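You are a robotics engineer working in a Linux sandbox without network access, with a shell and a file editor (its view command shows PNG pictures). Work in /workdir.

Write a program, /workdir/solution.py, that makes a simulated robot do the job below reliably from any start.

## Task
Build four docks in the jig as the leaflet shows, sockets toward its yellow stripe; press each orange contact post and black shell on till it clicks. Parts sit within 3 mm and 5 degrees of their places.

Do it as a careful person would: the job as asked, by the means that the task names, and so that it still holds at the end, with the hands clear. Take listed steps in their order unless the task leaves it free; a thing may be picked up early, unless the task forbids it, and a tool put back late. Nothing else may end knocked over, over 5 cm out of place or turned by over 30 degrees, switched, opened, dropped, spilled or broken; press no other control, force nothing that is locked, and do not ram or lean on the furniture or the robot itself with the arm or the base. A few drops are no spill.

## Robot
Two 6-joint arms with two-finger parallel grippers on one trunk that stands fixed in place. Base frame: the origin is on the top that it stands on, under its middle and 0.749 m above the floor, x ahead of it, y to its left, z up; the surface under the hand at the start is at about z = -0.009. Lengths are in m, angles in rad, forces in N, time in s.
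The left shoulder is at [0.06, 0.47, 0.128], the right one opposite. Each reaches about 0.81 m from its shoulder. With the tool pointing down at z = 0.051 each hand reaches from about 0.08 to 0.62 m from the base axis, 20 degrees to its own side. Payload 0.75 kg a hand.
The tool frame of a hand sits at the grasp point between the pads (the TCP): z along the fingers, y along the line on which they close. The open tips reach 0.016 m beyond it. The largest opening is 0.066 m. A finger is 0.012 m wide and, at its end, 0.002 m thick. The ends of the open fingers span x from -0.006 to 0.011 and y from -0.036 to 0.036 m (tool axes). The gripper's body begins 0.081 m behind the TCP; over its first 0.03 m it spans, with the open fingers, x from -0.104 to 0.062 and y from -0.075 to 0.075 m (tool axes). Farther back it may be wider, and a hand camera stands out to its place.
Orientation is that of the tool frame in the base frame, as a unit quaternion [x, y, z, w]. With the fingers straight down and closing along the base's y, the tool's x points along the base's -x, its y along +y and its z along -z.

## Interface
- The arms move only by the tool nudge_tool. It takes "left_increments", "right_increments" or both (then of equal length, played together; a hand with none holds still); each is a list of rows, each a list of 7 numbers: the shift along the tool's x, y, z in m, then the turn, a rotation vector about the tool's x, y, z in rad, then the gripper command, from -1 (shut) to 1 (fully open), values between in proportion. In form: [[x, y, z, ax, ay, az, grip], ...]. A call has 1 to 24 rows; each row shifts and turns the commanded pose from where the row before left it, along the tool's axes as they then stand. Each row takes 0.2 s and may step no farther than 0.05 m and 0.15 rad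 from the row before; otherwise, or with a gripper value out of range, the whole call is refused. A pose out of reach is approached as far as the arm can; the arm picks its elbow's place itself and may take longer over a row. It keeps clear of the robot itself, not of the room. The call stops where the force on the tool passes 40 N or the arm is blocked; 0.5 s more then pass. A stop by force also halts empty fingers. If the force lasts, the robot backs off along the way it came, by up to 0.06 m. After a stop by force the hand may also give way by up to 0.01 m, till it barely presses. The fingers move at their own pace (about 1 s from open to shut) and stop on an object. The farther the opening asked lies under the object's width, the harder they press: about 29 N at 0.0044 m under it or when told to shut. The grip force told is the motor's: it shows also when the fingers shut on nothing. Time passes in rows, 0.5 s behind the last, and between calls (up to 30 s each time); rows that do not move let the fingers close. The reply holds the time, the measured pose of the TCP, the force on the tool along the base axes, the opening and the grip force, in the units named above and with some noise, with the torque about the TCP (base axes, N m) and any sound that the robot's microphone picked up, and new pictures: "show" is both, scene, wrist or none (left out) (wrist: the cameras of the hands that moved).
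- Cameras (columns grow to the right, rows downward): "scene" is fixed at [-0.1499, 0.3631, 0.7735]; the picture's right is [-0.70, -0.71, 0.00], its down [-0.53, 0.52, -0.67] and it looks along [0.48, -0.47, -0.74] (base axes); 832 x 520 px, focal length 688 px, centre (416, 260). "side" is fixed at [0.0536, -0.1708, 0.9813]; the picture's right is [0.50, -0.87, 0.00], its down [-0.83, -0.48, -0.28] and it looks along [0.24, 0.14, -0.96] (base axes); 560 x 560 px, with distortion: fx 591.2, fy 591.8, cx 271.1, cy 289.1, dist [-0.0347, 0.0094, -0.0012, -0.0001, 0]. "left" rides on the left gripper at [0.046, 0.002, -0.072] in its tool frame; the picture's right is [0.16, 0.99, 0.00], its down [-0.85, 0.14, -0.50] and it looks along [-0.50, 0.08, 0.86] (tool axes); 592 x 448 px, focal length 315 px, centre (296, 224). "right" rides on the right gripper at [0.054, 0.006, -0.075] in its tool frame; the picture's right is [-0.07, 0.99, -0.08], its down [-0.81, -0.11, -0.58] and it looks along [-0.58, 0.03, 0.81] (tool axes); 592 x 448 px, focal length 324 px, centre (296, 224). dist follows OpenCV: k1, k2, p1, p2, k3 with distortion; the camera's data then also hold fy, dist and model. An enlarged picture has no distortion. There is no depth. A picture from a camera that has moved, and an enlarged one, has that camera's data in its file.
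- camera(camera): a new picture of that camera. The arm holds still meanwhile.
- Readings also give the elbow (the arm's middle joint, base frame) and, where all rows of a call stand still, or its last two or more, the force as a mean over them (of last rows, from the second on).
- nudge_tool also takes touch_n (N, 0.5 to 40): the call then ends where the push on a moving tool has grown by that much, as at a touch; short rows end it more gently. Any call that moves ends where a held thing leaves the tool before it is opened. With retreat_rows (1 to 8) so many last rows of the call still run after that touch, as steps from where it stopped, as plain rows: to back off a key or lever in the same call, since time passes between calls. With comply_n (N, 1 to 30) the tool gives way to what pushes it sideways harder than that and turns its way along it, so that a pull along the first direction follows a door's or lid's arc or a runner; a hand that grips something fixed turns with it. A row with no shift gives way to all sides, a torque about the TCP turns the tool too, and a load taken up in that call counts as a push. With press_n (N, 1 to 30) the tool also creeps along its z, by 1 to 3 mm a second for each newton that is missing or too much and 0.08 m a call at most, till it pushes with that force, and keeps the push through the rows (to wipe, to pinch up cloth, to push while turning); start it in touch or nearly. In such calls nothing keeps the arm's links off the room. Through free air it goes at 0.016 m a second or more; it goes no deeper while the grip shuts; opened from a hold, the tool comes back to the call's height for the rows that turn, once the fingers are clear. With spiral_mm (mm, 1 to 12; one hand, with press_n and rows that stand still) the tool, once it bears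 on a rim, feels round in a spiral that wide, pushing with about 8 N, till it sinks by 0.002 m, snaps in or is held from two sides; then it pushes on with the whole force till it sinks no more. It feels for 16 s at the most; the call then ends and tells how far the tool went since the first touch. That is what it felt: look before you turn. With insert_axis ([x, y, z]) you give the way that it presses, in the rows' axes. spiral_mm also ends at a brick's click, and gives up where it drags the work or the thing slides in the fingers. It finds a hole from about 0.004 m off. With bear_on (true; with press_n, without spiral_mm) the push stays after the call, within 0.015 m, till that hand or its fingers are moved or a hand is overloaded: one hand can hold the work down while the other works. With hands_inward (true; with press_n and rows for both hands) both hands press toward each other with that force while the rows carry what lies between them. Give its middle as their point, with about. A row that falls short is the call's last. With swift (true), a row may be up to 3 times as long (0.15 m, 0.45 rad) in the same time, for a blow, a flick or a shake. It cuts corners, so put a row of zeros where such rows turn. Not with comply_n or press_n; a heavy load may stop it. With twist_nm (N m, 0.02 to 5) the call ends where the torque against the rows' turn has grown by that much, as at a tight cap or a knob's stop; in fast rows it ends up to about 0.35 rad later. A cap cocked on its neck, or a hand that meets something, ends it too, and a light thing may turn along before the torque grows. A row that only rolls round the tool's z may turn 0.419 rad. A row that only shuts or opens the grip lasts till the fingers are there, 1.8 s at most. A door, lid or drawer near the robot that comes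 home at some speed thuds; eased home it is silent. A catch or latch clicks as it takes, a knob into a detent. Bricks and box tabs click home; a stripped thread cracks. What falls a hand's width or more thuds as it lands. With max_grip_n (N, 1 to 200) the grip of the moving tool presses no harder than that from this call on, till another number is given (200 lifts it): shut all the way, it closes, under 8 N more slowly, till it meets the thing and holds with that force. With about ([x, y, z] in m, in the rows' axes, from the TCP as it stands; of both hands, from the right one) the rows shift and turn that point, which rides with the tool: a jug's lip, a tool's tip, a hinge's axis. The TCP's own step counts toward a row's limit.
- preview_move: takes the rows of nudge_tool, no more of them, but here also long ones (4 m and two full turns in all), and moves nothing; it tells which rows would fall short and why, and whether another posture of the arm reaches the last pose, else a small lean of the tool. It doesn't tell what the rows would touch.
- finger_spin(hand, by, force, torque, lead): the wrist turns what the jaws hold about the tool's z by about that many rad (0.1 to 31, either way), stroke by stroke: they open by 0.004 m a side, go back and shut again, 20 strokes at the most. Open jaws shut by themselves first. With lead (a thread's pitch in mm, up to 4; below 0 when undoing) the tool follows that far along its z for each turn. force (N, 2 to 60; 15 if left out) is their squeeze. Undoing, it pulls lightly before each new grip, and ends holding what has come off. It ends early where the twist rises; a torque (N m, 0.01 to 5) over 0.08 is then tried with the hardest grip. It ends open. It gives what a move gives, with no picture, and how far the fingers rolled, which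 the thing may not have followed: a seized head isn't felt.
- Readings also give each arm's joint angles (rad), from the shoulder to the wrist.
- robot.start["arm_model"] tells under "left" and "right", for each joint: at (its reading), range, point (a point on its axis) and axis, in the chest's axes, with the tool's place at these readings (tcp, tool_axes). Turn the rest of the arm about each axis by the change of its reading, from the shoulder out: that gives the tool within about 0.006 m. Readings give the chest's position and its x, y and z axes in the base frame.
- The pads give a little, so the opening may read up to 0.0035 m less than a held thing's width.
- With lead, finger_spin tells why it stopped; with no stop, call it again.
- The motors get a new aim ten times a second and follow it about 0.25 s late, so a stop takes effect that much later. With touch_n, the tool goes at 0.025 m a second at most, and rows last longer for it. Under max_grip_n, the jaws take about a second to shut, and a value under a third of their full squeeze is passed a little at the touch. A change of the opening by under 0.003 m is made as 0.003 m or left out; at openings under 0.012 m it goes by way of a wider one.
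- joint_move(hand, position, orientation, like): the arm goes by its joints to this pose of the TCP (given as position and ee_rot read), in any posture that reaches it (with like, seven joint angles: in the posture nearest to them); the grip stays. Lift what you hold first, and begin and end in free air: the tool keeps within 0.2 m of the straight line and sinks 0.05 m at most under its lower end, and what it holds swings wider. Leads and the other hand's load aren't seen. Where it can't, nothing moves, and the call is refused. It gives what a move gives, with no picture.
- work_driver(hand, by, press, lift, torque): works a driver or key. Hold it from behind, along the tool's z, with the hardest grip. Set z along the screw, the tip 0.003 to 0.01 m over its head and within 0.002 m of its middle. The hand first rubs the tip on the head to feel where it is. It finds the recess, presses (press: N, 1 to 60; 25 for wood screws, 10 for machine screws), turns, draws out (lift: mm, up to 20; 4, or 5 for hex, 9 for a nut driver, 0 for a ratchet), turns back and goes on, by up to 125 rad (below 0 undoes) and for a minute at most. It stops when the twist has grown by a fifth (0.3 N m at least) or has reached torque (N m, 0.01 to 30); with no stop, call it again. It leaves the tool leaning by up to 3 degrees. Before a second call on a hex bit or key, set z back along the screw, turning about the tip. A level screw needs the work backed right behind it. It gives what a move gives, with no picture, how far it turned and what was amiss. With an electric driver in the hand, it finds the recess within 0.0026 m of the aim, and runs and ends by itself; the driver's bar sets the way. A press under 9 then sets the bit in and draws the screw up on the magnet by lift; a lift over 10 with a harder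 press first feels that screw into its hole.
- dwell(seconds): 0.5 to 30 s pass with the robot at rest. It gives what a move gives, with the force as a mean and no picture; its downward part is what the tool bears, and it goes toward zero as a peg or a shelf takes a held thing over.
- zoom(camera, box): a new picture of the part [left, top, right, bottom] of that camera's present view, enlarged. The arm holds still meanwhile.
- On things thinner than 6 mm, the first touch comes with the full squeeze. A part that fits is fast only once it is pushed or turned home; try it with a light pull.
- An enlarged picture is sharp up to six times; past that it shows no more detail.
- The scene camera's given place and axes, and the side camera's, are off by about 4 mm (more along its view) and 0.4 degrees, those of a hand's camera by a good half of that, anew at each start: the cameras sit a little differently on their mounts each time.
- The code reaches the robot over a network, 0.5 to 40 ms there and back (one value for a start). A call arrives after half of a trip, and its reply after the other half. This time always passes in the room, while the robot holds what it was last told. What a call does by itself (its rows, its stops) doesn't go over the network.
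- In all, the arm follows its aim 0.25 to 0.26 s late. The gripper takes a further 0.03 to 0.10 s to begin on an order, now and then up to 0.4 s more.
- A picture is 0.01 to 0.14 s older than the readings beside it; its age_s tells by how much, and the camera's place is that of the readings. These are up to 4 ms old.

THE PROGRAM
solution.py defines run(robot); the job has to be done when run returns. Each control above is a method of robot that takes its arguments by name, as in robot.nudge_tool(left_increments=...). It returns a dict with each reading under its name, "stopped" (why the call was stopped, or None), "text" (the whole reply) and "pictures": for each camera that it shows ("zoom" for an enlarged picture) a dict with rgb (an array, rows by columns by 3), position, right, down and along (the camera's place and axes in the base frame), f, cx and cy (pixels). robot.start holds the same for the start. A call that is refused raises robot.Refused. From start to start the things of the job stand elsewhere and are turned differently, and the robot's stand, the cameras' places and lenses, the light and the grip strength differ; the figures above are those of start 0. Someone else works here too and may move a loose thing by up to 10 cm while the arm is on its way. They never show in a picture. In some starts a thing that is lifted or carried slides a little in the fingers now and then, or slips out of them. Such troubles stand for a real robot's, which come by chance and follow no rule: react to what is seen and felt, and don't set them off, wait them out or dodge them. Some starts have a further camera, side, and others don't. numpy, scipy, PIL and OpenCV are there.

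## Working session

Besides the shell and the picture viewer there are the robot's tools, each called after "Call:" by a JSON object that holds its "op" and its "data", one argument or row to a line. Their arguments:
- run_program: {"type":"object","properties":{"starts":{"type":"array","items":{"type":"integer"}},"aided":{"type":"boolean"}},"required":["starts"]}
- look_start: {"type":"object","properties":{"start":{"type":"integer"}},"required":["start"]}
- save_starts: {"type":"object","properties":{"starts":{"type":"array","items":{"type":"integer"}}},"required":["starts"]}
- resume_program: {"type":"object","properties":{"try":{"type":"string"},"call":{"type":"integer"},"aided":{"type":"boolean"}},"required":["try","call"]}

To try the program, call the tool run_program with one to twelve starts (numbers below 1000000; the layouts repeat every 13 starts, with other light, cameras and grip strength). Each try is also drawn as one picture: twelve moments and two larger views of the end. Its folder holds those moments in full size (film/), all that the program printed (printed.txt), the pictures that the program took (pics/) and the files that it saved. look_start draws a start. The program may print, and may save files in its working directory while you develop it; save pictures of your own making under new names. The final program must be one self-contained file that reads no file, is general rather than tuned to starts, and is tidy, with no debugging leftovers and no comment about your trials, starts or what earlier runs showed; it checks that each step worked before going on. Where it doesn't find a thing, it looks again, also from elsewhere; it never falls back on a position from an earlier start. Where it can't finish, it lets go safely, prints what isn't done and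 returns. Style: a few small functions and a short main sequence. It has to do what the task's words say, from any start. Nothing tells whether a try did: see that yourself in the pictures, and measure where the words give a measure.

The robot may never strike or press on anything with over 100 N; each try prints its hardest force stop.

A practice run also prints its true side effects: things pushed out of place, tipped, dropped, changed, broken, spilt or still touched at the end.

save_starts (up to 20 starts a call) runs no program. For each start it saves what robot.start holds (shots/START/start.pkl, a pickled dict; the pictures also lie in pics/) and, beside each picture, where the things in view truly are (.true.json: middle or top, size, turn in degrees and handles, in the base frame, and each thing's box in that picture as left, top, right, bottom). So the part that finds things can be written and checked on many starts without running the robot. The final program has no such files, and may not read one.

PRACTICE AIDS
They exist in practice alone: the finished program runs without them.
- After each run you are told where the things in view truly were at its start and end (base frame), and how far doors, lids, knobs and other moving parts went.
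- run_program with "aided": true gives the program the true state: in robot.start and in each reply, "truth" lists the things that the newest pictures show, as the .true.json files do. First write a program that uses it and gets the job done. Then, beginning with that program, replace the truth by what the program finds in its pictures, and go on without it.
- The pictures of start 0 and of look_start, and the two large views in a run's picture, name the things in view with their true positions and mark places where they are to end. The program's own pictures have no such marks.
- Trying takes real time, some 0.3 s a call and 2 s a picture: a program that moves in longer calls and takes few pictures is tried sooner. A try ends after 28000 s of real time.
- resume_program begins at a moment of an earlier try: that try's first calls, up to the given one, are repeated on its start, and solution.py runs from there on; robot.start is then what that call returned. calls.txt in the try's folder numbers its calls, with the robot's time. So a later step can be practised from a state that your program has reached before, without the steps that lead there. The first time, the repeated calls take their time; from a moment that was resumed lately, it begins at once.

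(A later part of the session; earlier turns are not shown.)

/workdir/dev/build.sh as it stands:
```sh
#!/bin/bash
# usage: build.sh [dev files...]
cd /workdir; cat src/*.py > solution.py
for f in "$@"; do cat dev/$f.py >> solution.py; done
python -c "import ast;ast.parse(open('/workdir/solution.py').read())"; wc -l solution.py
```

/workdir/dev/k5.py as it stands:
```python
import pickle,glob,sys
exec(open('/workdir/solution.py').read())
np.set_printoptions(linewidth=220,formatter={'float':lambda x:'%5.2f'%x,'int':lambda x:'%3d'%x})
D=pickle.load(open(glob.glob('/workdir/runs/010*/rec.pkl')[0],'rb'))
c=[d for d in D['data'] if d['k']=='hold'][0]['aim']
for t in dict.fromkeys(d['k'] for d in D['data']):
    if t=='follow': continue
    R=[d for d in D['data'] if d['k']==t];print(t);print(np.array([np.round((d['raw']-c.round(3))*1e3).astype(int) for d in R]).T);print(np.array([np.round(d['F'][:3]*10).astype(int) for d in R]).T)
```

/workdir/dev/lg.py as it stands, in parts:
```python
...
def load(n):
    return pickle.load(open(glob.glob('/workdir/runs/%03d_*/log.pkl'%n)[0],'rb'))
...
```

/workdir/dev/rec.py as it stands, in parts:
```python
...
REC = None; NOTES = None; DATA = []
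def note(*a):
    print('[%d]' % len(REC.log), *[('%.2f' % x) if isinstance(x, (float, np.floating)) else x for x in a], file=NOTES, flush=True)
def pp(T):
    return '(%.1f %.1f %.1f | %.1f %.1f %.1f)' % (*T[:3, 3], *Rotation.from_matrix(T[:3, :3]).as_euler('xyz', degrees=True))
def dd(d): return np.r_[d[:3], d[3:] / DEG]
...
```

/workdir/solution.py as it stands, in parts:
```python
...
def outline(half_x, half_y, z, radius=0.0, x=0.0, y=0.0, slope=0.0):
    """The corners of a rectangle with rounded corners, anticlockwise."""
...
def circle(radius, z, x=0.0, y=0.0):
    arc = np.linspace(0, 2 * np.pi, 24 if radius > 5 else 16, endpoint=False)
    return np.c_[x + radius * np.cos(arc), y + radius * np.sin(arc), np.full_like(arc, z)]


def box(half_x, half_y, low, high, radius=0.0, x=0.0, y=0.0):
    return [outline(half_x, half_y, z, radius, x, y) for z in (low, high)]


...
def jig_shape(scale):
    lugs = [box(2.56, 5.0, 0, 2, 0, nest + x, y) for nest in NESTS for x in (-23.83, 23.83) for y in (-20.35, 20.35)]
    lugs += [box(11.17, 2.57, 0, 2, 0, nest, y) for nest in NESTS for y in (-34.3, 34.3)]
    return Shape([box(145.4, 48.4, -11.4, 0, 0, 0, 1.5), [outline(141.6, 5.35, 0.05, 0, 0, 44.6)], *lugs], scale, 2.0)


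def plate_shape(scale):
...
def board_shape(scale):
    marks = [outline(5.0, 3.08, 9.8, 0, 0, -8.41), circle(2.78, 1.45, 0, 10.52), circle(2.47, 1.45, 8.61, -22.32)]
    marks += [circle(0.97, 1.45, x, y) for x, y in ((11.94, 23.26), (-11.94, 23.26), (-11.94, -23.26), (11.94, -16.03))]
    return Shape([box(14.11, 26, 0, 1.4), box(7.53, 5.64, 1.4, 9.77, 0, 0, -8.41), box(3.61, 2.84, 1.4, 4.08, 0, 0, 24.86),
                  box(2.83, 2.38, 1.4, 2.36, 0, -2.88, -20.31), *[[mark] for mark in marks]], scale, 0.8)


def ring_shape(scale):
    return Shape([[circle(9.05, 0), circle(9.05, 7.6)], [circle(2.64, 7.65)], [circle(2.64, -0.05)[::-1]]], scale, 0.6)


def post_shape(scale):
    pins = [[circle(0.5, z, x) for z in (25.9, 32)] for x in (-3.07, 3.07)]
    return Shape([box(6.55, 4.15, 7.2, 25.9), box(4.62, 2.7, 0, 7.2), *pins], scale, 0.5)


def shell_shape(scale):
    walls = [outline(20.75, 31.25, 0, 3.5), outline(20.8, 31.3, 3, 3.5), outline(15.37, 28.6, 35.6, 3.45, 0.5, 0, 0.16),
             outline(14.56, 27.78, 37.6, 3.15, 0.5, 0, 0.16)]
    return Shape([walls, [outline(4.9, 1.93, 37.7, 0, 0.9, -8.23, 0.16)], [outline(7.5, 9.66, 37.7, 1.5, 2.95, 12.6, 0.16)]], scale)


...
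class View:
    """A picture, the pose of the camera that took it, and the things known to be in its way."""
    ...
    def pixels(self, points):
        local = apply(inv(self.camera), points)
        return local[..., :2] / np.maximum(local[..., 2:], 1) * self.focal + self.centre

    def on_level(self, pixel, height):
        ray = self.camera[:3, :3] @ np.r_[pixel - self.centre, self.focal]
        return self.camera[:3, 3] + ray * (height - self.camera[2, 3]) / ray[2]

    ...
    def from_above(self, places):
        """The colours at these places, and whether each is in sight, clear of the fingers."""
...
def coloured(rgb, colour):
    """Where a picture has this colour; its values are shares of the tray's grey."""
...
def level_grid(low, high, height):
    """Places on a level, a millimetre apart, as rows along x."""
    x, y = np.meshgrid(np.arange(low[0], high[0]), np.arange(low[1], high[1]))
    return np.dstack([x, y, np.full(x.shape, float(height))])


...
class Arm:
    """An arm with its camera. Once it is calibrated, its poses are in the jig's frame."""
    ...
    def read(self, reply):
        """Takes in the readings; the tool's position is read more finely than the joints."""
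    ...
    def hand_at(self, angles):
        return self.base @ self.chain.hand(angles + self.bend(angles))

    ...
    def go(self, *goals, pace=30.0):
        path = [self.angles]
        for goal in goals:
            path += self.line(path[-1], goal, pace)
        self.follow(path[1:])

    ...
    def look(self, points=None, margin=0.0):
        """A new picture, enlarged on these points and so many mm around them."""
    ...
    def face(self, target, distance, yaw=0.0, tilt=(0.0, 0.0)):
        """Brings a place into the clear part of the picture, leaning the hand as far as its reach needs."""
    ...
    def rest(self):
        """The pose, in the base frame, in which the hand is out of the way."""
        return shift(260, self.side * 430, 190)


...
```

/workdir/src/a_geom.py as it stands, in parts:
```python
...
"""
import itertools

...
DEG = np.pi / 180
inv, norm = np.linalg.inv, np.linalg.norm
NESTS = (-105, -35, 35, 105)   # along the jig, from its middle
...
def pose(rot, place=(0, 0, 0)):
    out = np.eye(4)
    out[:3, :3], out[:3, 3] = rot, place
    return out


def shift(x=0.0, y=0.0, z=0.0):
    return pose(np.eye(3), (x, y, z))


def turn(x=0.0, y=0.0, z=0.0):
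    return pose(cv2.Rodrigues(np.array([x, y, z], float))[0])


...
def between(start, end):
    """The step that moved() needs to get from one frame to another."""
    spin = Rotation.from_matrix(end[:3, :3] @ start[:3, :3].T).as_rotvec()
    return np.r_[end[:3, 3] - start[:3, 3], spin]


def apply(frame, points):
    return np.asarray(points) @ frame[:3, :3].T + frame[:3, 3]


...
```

```bash
cd /workdir/dev; python k5.py
```

```text
hold
[[ -1   0   4  -1  -3  -1   2   0]
 [ 21  23  16  18  25  25  20  25]
 [  7   8  14   5  10   3   7  10]
 [  0   0   0   1   0   0  -2   0]
 [  0  -7  -7  -2  -3   0  -3  -7]
 [ -1  -2   1  -4  -4   1   3  -4]]
[[-10  34  15  28   4 -11   4  29]
 [-21  58  20  45  15 -30   1  59]
 [-13  12   4  13 -18 -18  -9  -1]]
zero
[[ -1  -1  -1  -1  -1  -1]
 [ 21  21  21  21  21  21]
 [  7   7   7   7   7   7]
 [  0   0   0   0   0   0]
 [  2   2   2   2   2   2]
 [ -1  -1  -1  -1  -1  -1]]
[[-15 -15  -6 -10  -5  -3]
 [-25 -25 -20 -26 -19 -23]
 [-15 -18 -13  -8 -11 -13]]
tiny
[[ -1  -1  -1  -1  -1  -1  -1  -1  -1  -1  -1  -1]
 [ 21  21  21  21  21  21  21  21  21  21  21  21]
 [  7   7   7   7   7   7   7   7   7   7   7   7]
 [  0   0   0   0   0   0   0   0   0   0   0   0]
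 [  2   2   2   2   2   2   2   2   2   2   2   2]
 [ -1  -1  -1  -1  -1  -1  -1  -1  -1  -1  -1  -1]]
[[-11 -11  -9 -21 -11 -10  -6 -12 -12 -14 -15 -10]
 [-26 -17 -31 -25 -20 -29 -25 -23 -23 -26 -22 -25]
 [-24  -5 -11 -17 -15 -12 -13 -12   0 -14 -16 -18]]
zwig
[[  0   0   0   0   0   0   0   0   0   0   0   0   0   0   0   0]
 [ 23  23  23  23  23  23  23  23  23  23  23  23  23  23  23  23]
 [  8   8   8   8   8   8   8   8   8   8   8   8   8   8   8   8]
 [  0   0   0   0   0   0   0   0   0   0   0   0   0   0   0   0]
 [ -8  -8  -8  -8  -8  -8  -8  -8  -8  -8  -8  -8  -8  -8  -8  -8]
 [ -2  -2  -2  -2  -2  -2  -2  -2  -2  -2  -2  -2  -2  -2  -2  -2]]
[[ 28  30  25  21  29  24   8  19  26  27   9  35  14  14  19  24]
 [ 59  51  52  53  52  45  28  27  53  42  37  52  23  26  31  43]
 [ 18  -1  16   7   6   8   3   2  11   3   5   6  -4   2   5  -1]]
swig
[[  4   4   4   4   2   2   2   2   2   2   2   2   2   2   2  -1]
 [ 16  16  16  16  16  16  16  16  16  16  16  16  16  16  16  16]
 [ 14  10  10  10  10  10   8   7   7   7   7   7   7   7   7   7]
 [  0   0   0   0   0   0   0   0   0   0   0  -2  -2  -2  -2   3]
 [ -3   0   2   2   0   0   2   0   0  -5  -3   0  -3   0  -2   0]
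 [  1   1   1   1   1   1  -1  -1  -1  -1  -1  -1  -1  -1  -1  -4]]
[[-16 -24 -39 -15 -22 -14 -38   0  -5  15 -20   4   4   6   5   0]
 [-51 -43 -53 -24 -47 -19 -58  13 -16  33 -24  14   5  14   0   0]
 [ -6 -12 -21 -16   5 -14 -10   5   3   4 -15   7  14   9  10 -11]]
jwig
[[ -1   0   0   0   0   0   0   0   0   0   0   0   0   0   0   0]
 [ 18  18  18  18  18  18  18  18  18  18  18  18  18  18  18  18]
 [  5   5   5   5   5   5   5   5   5   5   5   5   5   5   5   5]
 [  1  -2  -2   1   1  -2  -2  -2  -2  -2  -2   1   3  -2  -2  -2]
 [ -2   0   0   0   0   2   0  -2  -2   5  -2   0   0   0   0  -2]
 [ -4  -2  -2  -4  -4  -2  -2  -2  -2  -2  -2  -4  -4  -4  -4  -2]]
[[ 10   1  -9   6  -4   0   0  12 -11 -19  -9  -7  -4 -11   4  18]
 [ 19 -13 -11   5 -12  -5  -4  38  -4 -26 -21   7  -9 -11  -5  29]
 [ 17  -6  -3 -11  -5  -9   0  -1   3 -22  -5  -1  -5 -11  14  11]]
j4
[[ -1  -1  -1  -1  -1  -1  -1  -1  -1  -1  -1  -1  -1  -1  -1  -1  -1  -1  -1  -1  -1   0   0   0   0   0   0   0   0   0]
 [ 25  25  25  25  25  25  25  25  25  25  25  25  25  25  25  25  25  25  25  25  25  25  25  25  25  25  25  25  25  25]
 [ 10  10  10  10   8   8  10  10  10  10  10   8   8   8  10   8   8   8   8   8   8   8   8   8   8   8   8   8   8   7]
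 [  0   0   0   0   0   0   0   0   0   0   0   0   0   0   0   0   0   0   1   1   0  -2  -2  -2  -2   0   0   0   0   0]
 [ -3  -3  -3  -3  -3  -3   9   9   9   9   9   9   9   9   9   9   9   9   9   9   2   0   0   0   0  -2  -2  -2  -2  -2]
 [ -2  -2  -2  -2  -2  -2  -2  -2  -2  -2  -2  -2  -2  -2  -2  -2  -2  -2  -2  -2  -2  -1  -1  -1  -1  -1  -1  -1  -1  -1]]
[[ -3  -5  -4  -3  28  17 -19   3   4   4   2   1   6   2  -5 -15 -25 -24  -3 -15   3  -1  -2 -10  -9  -7 -10  -8 -10 -13]
 [ -8  -4  -9  -2  37  37 -27   2   4 -13 -11  -7   6   0 -19 -37 -36 -34 -20 -18   8  -1 -16  -9 -14 -11 -20 -17 -10 -40]
 [ -6  -9 -12  -5   4   2 -23 -15 -12  -4 -10  -3  -6 -12 -15 -21 -22 -23  -8 -18  -8  -8 -14 -19  -9 -11  -8 -16 -17  -3]]
j1
[[ -1  -1  -1  -1  -1  -1  -1  -1  -1  -1  -1  -1  -1  -1  -1]
 [ 25  25  25  25  25  25  25  27  28  28  34  34  39  39  39]
 [  3   3   3   3   3   3   3   3   3   3   3   3   3   3   3]
 [  0   0   0   0   1   1   1   1   1   1   1   1   1   1   1]
 [  0   0  -3  -5  -5  -2  -2  -2  -2  -5  -3  -3  -2  -2  -3]
 [  1   1   1   1   1   1   1   1   1   1   1   1   1   1   1]]
[[  2  -2  18  24  -5 -19 -18  -7  -8   3   5  -7 -17   4   4]
 [-10   9  20  32 -25 -33 -30 -18 -15  -2  -1  -5 -29 -14  11]
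 [ -4  13  16  18  16  11   4  17  12  14  20  13   0  19  14]]
y
[[  2   2   2   2   2   2   2   2   2   2   2   2   2   2   2   4]
 [ 20  20  20  20  20  20  20  20  20  20  20  20  20  20  20  20]
 [  7   7   7   7   7   7   7   3  -2  -2  -2  -2  -7  -7  -7 -13]
 [ -2  -2  -2  -2  -2  -2  -2  -2  -2  -2  -2  -2  -2  -2  -2  -2]
 [ -3  -2  -2  -2  -2  -2  -2   0   4   4   4   4   7   7   7   9]
 [  3   3   3   3   3   3   3   3   3   3   3   3   1   1   1   3]]
[[ -6 -14 -15 -11 -21  -6 -13 -20 -30 -35 -27 -31 -22 -30 -25 -36]
 [ -8 -29 -29 -20 -30 -36 -37 -52 -62 -58 -55 -65 -68 -55 -69 -72]
 [ -5 -17 -23 -11 -19 -12 -17 -17 -16 -15 -24 -16 -19 -22 -23 -11]]
x
[[  4   6   6   6   6   6   7   7   7   9   9  13  13  13  13  13]
 [ 20  20  20  20  20  20  20  20  20  20  20  20  20  20  20  20]
 [-13 -13 -13 -13 -13 -13 -13 -13 -13 -13 -13 -13 -13 -13 -13 -13]
 [ -2  -2  -2  -2  -2  -2  -2  -2  -2  -2  -2  -2  -2  -2  -2  -2]
 [  9   9   9   9   9   9   9   9   9   9   9   9   9   9   9   9]
 [  3   3   5   5   5   5   5   6   6   8   8  12  12  12  12  13]]
[[-24 -25  -9 -17 -13 -16 -10 -10 -18 -20  -8  -9   0 -13  -9   4]
 [-59 -61 -27 -41 -30 -17 -31 -24 -31 -32 -34 -11 -14 -15 -14  14]
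 [-14  -9   3  -1   4   4   2  -3  -4   1  -3   2   4  -1   3   8]]
z
[[  0   0   0   0   0   0   0   0   0   0   0   0]
 [ 25  25  25  25  25  25  25  25  25  25  25  25]
 [ 12  12  12  12  15  15  19  19  26  29  35  35]
 [  0   0   0   0   0   0   0   0   0   0   0   0]
 [ -7 -10 -12 -15 -22 -24 -28 -31 -40 -42 -47 -50]
 [ -4  -4  -4  -4  -4  -4  -4  -4  -4  -4  -4  -4]]
[[ 22  21  15  25  20  20  19  21  23   8  10   6]
 [ 29  38  36  42  32  38  37  32  26  33  33  13]
 [ -1  13  15  15  21  13  23  17  22  13  21  17]]
```

```bash
cd /workdir; cat > src/f_bench.py <<'E'


# ---------------------------------------------------------------- the parts and where they are

@dataclass(eq=False)
class Kind:
    name: str
    shape: Shape
    colour: str    # it is spotted by a patch of this colour,
    patch: tuple   # which has this place on it
    breadth: int   # and about this breadth
    lies: list     # the ways in which it may lie


@dataclass(eq=False)
class Part:
    kind: Kind
    pose: np.ndarray

    @property
    def middle(self):
        return apply(self.pose, self.kind.shape.middle)

    @property
    def corners(self):
        return apply(self.pose, self.kind.shape.corners)


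def yawed(tilt, step, span=360):
    return [turn(z=yaw * DEG) @ turn(*np.multiply(tilt, DEG)) for yaw in range(0, span, step)]


def kinds_of_parts(scale):
    """The five kinds of parts, in the leaflet's order."""
    return [Kind("plate", plate_shape(scale), "yellow", (2.9, 25.7, 2.5), 5, yawed((), 6)),
            Kind("board", board_shape(scale), "green", (0, 4, 7), 25, yawed((), 6)),
            Kind("ring", ring_shape(scale), "yellow", (0, 0, 5), 15, [turn(), *yawed([22], 30), *yawed([90], 15, 180)]),
            Kind("post", post_shape(scale), "orange", (0, 0, 16), 9,
                 yawed((), 10, 180) + yawed([90], 10) + yawed([0, 90], 10)),
            Kind("shell", shell_shape(scale), "black", (0, 0, 18), 45, yawed((), 6))]


class Bench:
    """What is known of the work place, in the jig's frame."""

    def __init__(self, robot):
        self.arms = [Arm(robot, "left"), Arm(robot, "right")]
        self.scale = calibrate(self.arms)
        self.jig, self.kinds = jig_shape(self.scale), kinds_of_parts(self.scale)
        self.loose, self.docks = [], [[] for _ in NESTS]

    @property
    def parts(self):
        return sum(self.docks, self.loose)

    def floor(self, place):
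        """The height of the jig, the tray or the table at a place."""
        x, y = place[:2] / self.scale
        return self.scale * (0 if abs(x) < 145 and abs(y) < 49 else -11.4 if abs(x) < 350 and -60 < y < 190 else -17)

    def around(self, place, reach, *but):
        return [(part.kind.shape, part.pose) for part in self.parts if part not in but and norm(part.middle - place) < reach]


def next_patch(bench, arm, view, kind, tried):
    """The likeliest place in a picture for one more part of this kind, or None."""
    low = np.array([-480, -170])
    places = level_grid(low, (480, 205), kind.patch[2] - 11.4)
    rgb, seen = view.from_above(places)
    mask = np.uint8(coloured(rgb / arm.grey, kind.colour) & seen)
    eye = view.camera[:3, 3]
    for corners in (outline(145, 6, 0, y=44.6) * bench.scale, *(part.corners for part in bench.parts)):
        shadow = eye + (corners - eye) * (places[0, 0, 2] - eye[2]) / (corners[:, 2:] - eye[2])
        hull = cv2.convexHull(np.int32(shadow[:, :2] - low + 0.5))
        cv2.polylines(cv2.fillConvexPoly(mask, hull, 0), [hull], True, 0, 4)
    _, labels, stats, _ = cv2.connectedComponentsWithStats(mask)
    mask[stats[labels, cv2.CC_STAT_AREA] > 1500 + 8 * kind.breadth ** 2] = 0
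    share = cv2.GaussianBlur(cv2.blur(np.float32(mask), (kind.breadth,) * 2), (0, 0), kind.breadth / 5)
    for place in tried:
        cv2.circle(share, np.int32(place[:2] - low).tolist(), max(12, kind.breadth // 2), 0, -1)
    return places[np.unravel_index(share.argmax(), share.shape)] if share.max() > 0.5 else None


def identify(bench, arm, kind, place):
    """The part of this kind whose coloured patch shows at a place, or None."""
    shape, view = kind.shape, arm.look([place], kind.shape.radius + norm(kind.patch - kind.shape.middle) + 8)
    guesses = []
    for lie in kind.lies:
        patch = apply(lie, kind.patch)
        height = bench.floor(place) + patch[2] - apply(lie, shape.corners)[:, 2].min()
        guesses.append(shift(*view.on_level(view.pixels(place), height) - patch) @ lie)
    found, score = view.find(shape, guesses, 0.4 * shape.radius, (10, 10, 4, 0.15, 0.15, 0.2), bench.around(place, 90), 6)
    return Part(kind, found) if score > 0.55 else None


def scan(bench, arm, target, distance, yaw=0.0):
    """Adds the parts that show around a place to those known."""
    arm.face(np.array([*target, -11.4]), distance, yaw)
    view = arm.look()
    rgb, seen = view.from_above(level_grid((-320, 60), (320, 180), -11.4))
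    if seen.mean() > 0.2:
        arm.grey = np.median(rgb[seen], 0)
    for kind in bench.kinds[::-1]:
        tried = []
        while len(tried) < 8 and (place := next_patch(bench, arm, view, kind, tried)) is not None:
            tried.append(place)
            if part := identify(bench, arm, kind, place):
                bench.loose.append(part)


def survey(bench):
    for arm in bench.arms:
        for ahead in (130, 30, -80):
            scan(bench, arm, (-arm.side * 200, ahead), 330)
        arm.go(arm.base @ arm.rest())
E
sed -i 's/^import itertools$/import itertools\nfrom dataclasses import dataclass/' src/a_geom.py
cat >> dev/rec.py <<'E'
_view_of = Arm.view_of
def view_of(s, p):
    v = _view_of(s, p); v.n = len(REC.log); v.arm = s.name; v.width = s.width
    if p is not s.lens: DATA.append(dict(k='view', n=v.n, h=s.name, cam=v.camera, hand=s.hand, w=s.width, grey=s.grey))
    return v
Arm.view_of = view_of
_identify = identify
def identify(bench, arm, kind, place):
    r = _identify(bench, arm, kind, place)
    DATA.append(dict(k='identify', n=len(REC.log), kind=kind.name, place=place, scale=bench.scale, grey=arm.grey, res=LAST[0], ok=r is not None, parts=[(p.kind.name, p.pose) for p in bench.parts]))
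    note('identify', kind.name, place, pp(LAST[0][0]), LAST[0][1], 'ok' if r else 'NO'); return r
LAST = [None]; _find = View.find
def find(s, *a, **k):
    LAST[0] = _find(s, *a, **k); return LAST[0]
View.find = find
E
cat > dev/m1.py <<'E'
def main(robot):
    _s=solve_arms
    def sa(S):
        r=_s(S)
        if len(S)==2:
            DATA.append(dict(k='sight',S={a.name:(a.mount,v) for a,v in S.items()},base={a.name:a.base for a in S},scale=r))
            for a,v in S.items():
                E=np.array([dd(between(np.eye(4),a.hand_at(q)@a.mount@pose(j[:3,:3],j[:3,3]*r))) for q,j in v]);note(a.name,len(v),'rms',E.std(0),'off',a.offsets*1e3,'sag',a.sag*1e3,pp(inv(a.base)))
        return r
    globals()['solve_arms']=sa
    b=Bench(robot);survey(b);print('%.3f'%b.scale,[sum(p.kind is k for p in b.loose) for k in b.kinds])
E
dev/build.sh rec m1
cat > dev/t2.py <<'E'
import pickle,time,sys
exec(open('/workdir/solution.py').read())
class R:
    log=[]
    def zoom(s,camera,box):
        p=dict(s.start['pictures'][camera]);k=592/(box[2]-box[0]);p['rgb']=cv2.resize(p['rgb'][box[1]:box[3],box[0]:box[2]],None,fx=k,fy=k,interpolation=cv2.INTER_CUBIC);p['f']*=k;p['cx']=(p['cx']-box[0])*k;p['cy']=(p['cy']-box[1])*k;return dict(pictures=dict(zoom=p))
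    def camera(s,camera): return s.start
r=R();r.start=pickle.load(open('/workdir/shots/0/start.pkl','rb'));REC=r;NOTES=sys.stdout
calibrate=lambda a:1.
b=Bench(r);a=b.arms[1];a.base=inv(shift(270.2,-54.3,15.7)@turn(z=-82.9*DEG));a.offsets=np.array([0,-8.4,-.4,26,-4.2,1.4])/1e3;a.sag=np.array([0,1.8,31,9,3,0])/1e3;a.read(r.start);a.face=lambda *a:0
t=time.time();scan(b,a,(0,0),300);print(time.time()-t)
E
python dev/t2.py
```

```text
790 solution.py
[0] identify shell [284.    0.    6.6] (288.5 -0.5 -17.4 | -0.2 -0.5 173.2) 0.79 ok
[0] identify shell [211.   21.    6.6] (214.6 22.6 -18.4 | 0.4 -1.4 33.8) 0.87 ok
[0] identify post [82.  98.   4.6] (94.7 103.8 -15.6 | 88.6 5.1 -100.4) 0.79 ok
[0] identify post [116.   66.    4.6] (100.7 70.4 -10.4 | 95.2 -4.4 90.1) 0.79 ok
[0] identify post [173.   89.    4.6] (173.8 91.8 -17.9 | -1.6 0.3 173.7) 0.70 ok
[0] identify post [41.  81.   4.6] (39.1 85.0 -21.9 | 0.8 0.6 2.4) 0.78 ok
[0] identify ring [-111.    89.    -6.4] (-109.3 88.3 -7.6 | 1.3 2.1 -0.7) 0.82 ok
[0] identify ring [-173.    83.    -6.4] (-174.2 84.1 -13.6 | 1.2 1.9 -2.5) 0.84 ok
[0] identify ring [-80.   76.   -6.4] (-79.9 75.8 -12.5 | 2.7 2.8 -2.8) 0.83 ok
[0] identify ring [-39.   92.   -6.4] (-38.7 92.4 -12.4 | 2.8 2.0 3.0) 0.81 ok
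[0] identify plate [-201.   135.    -8.9] (-212.7 112.2 -9.4 | -0.2 0.8 -25.5) 0.77 ok
2.680929183959961
```

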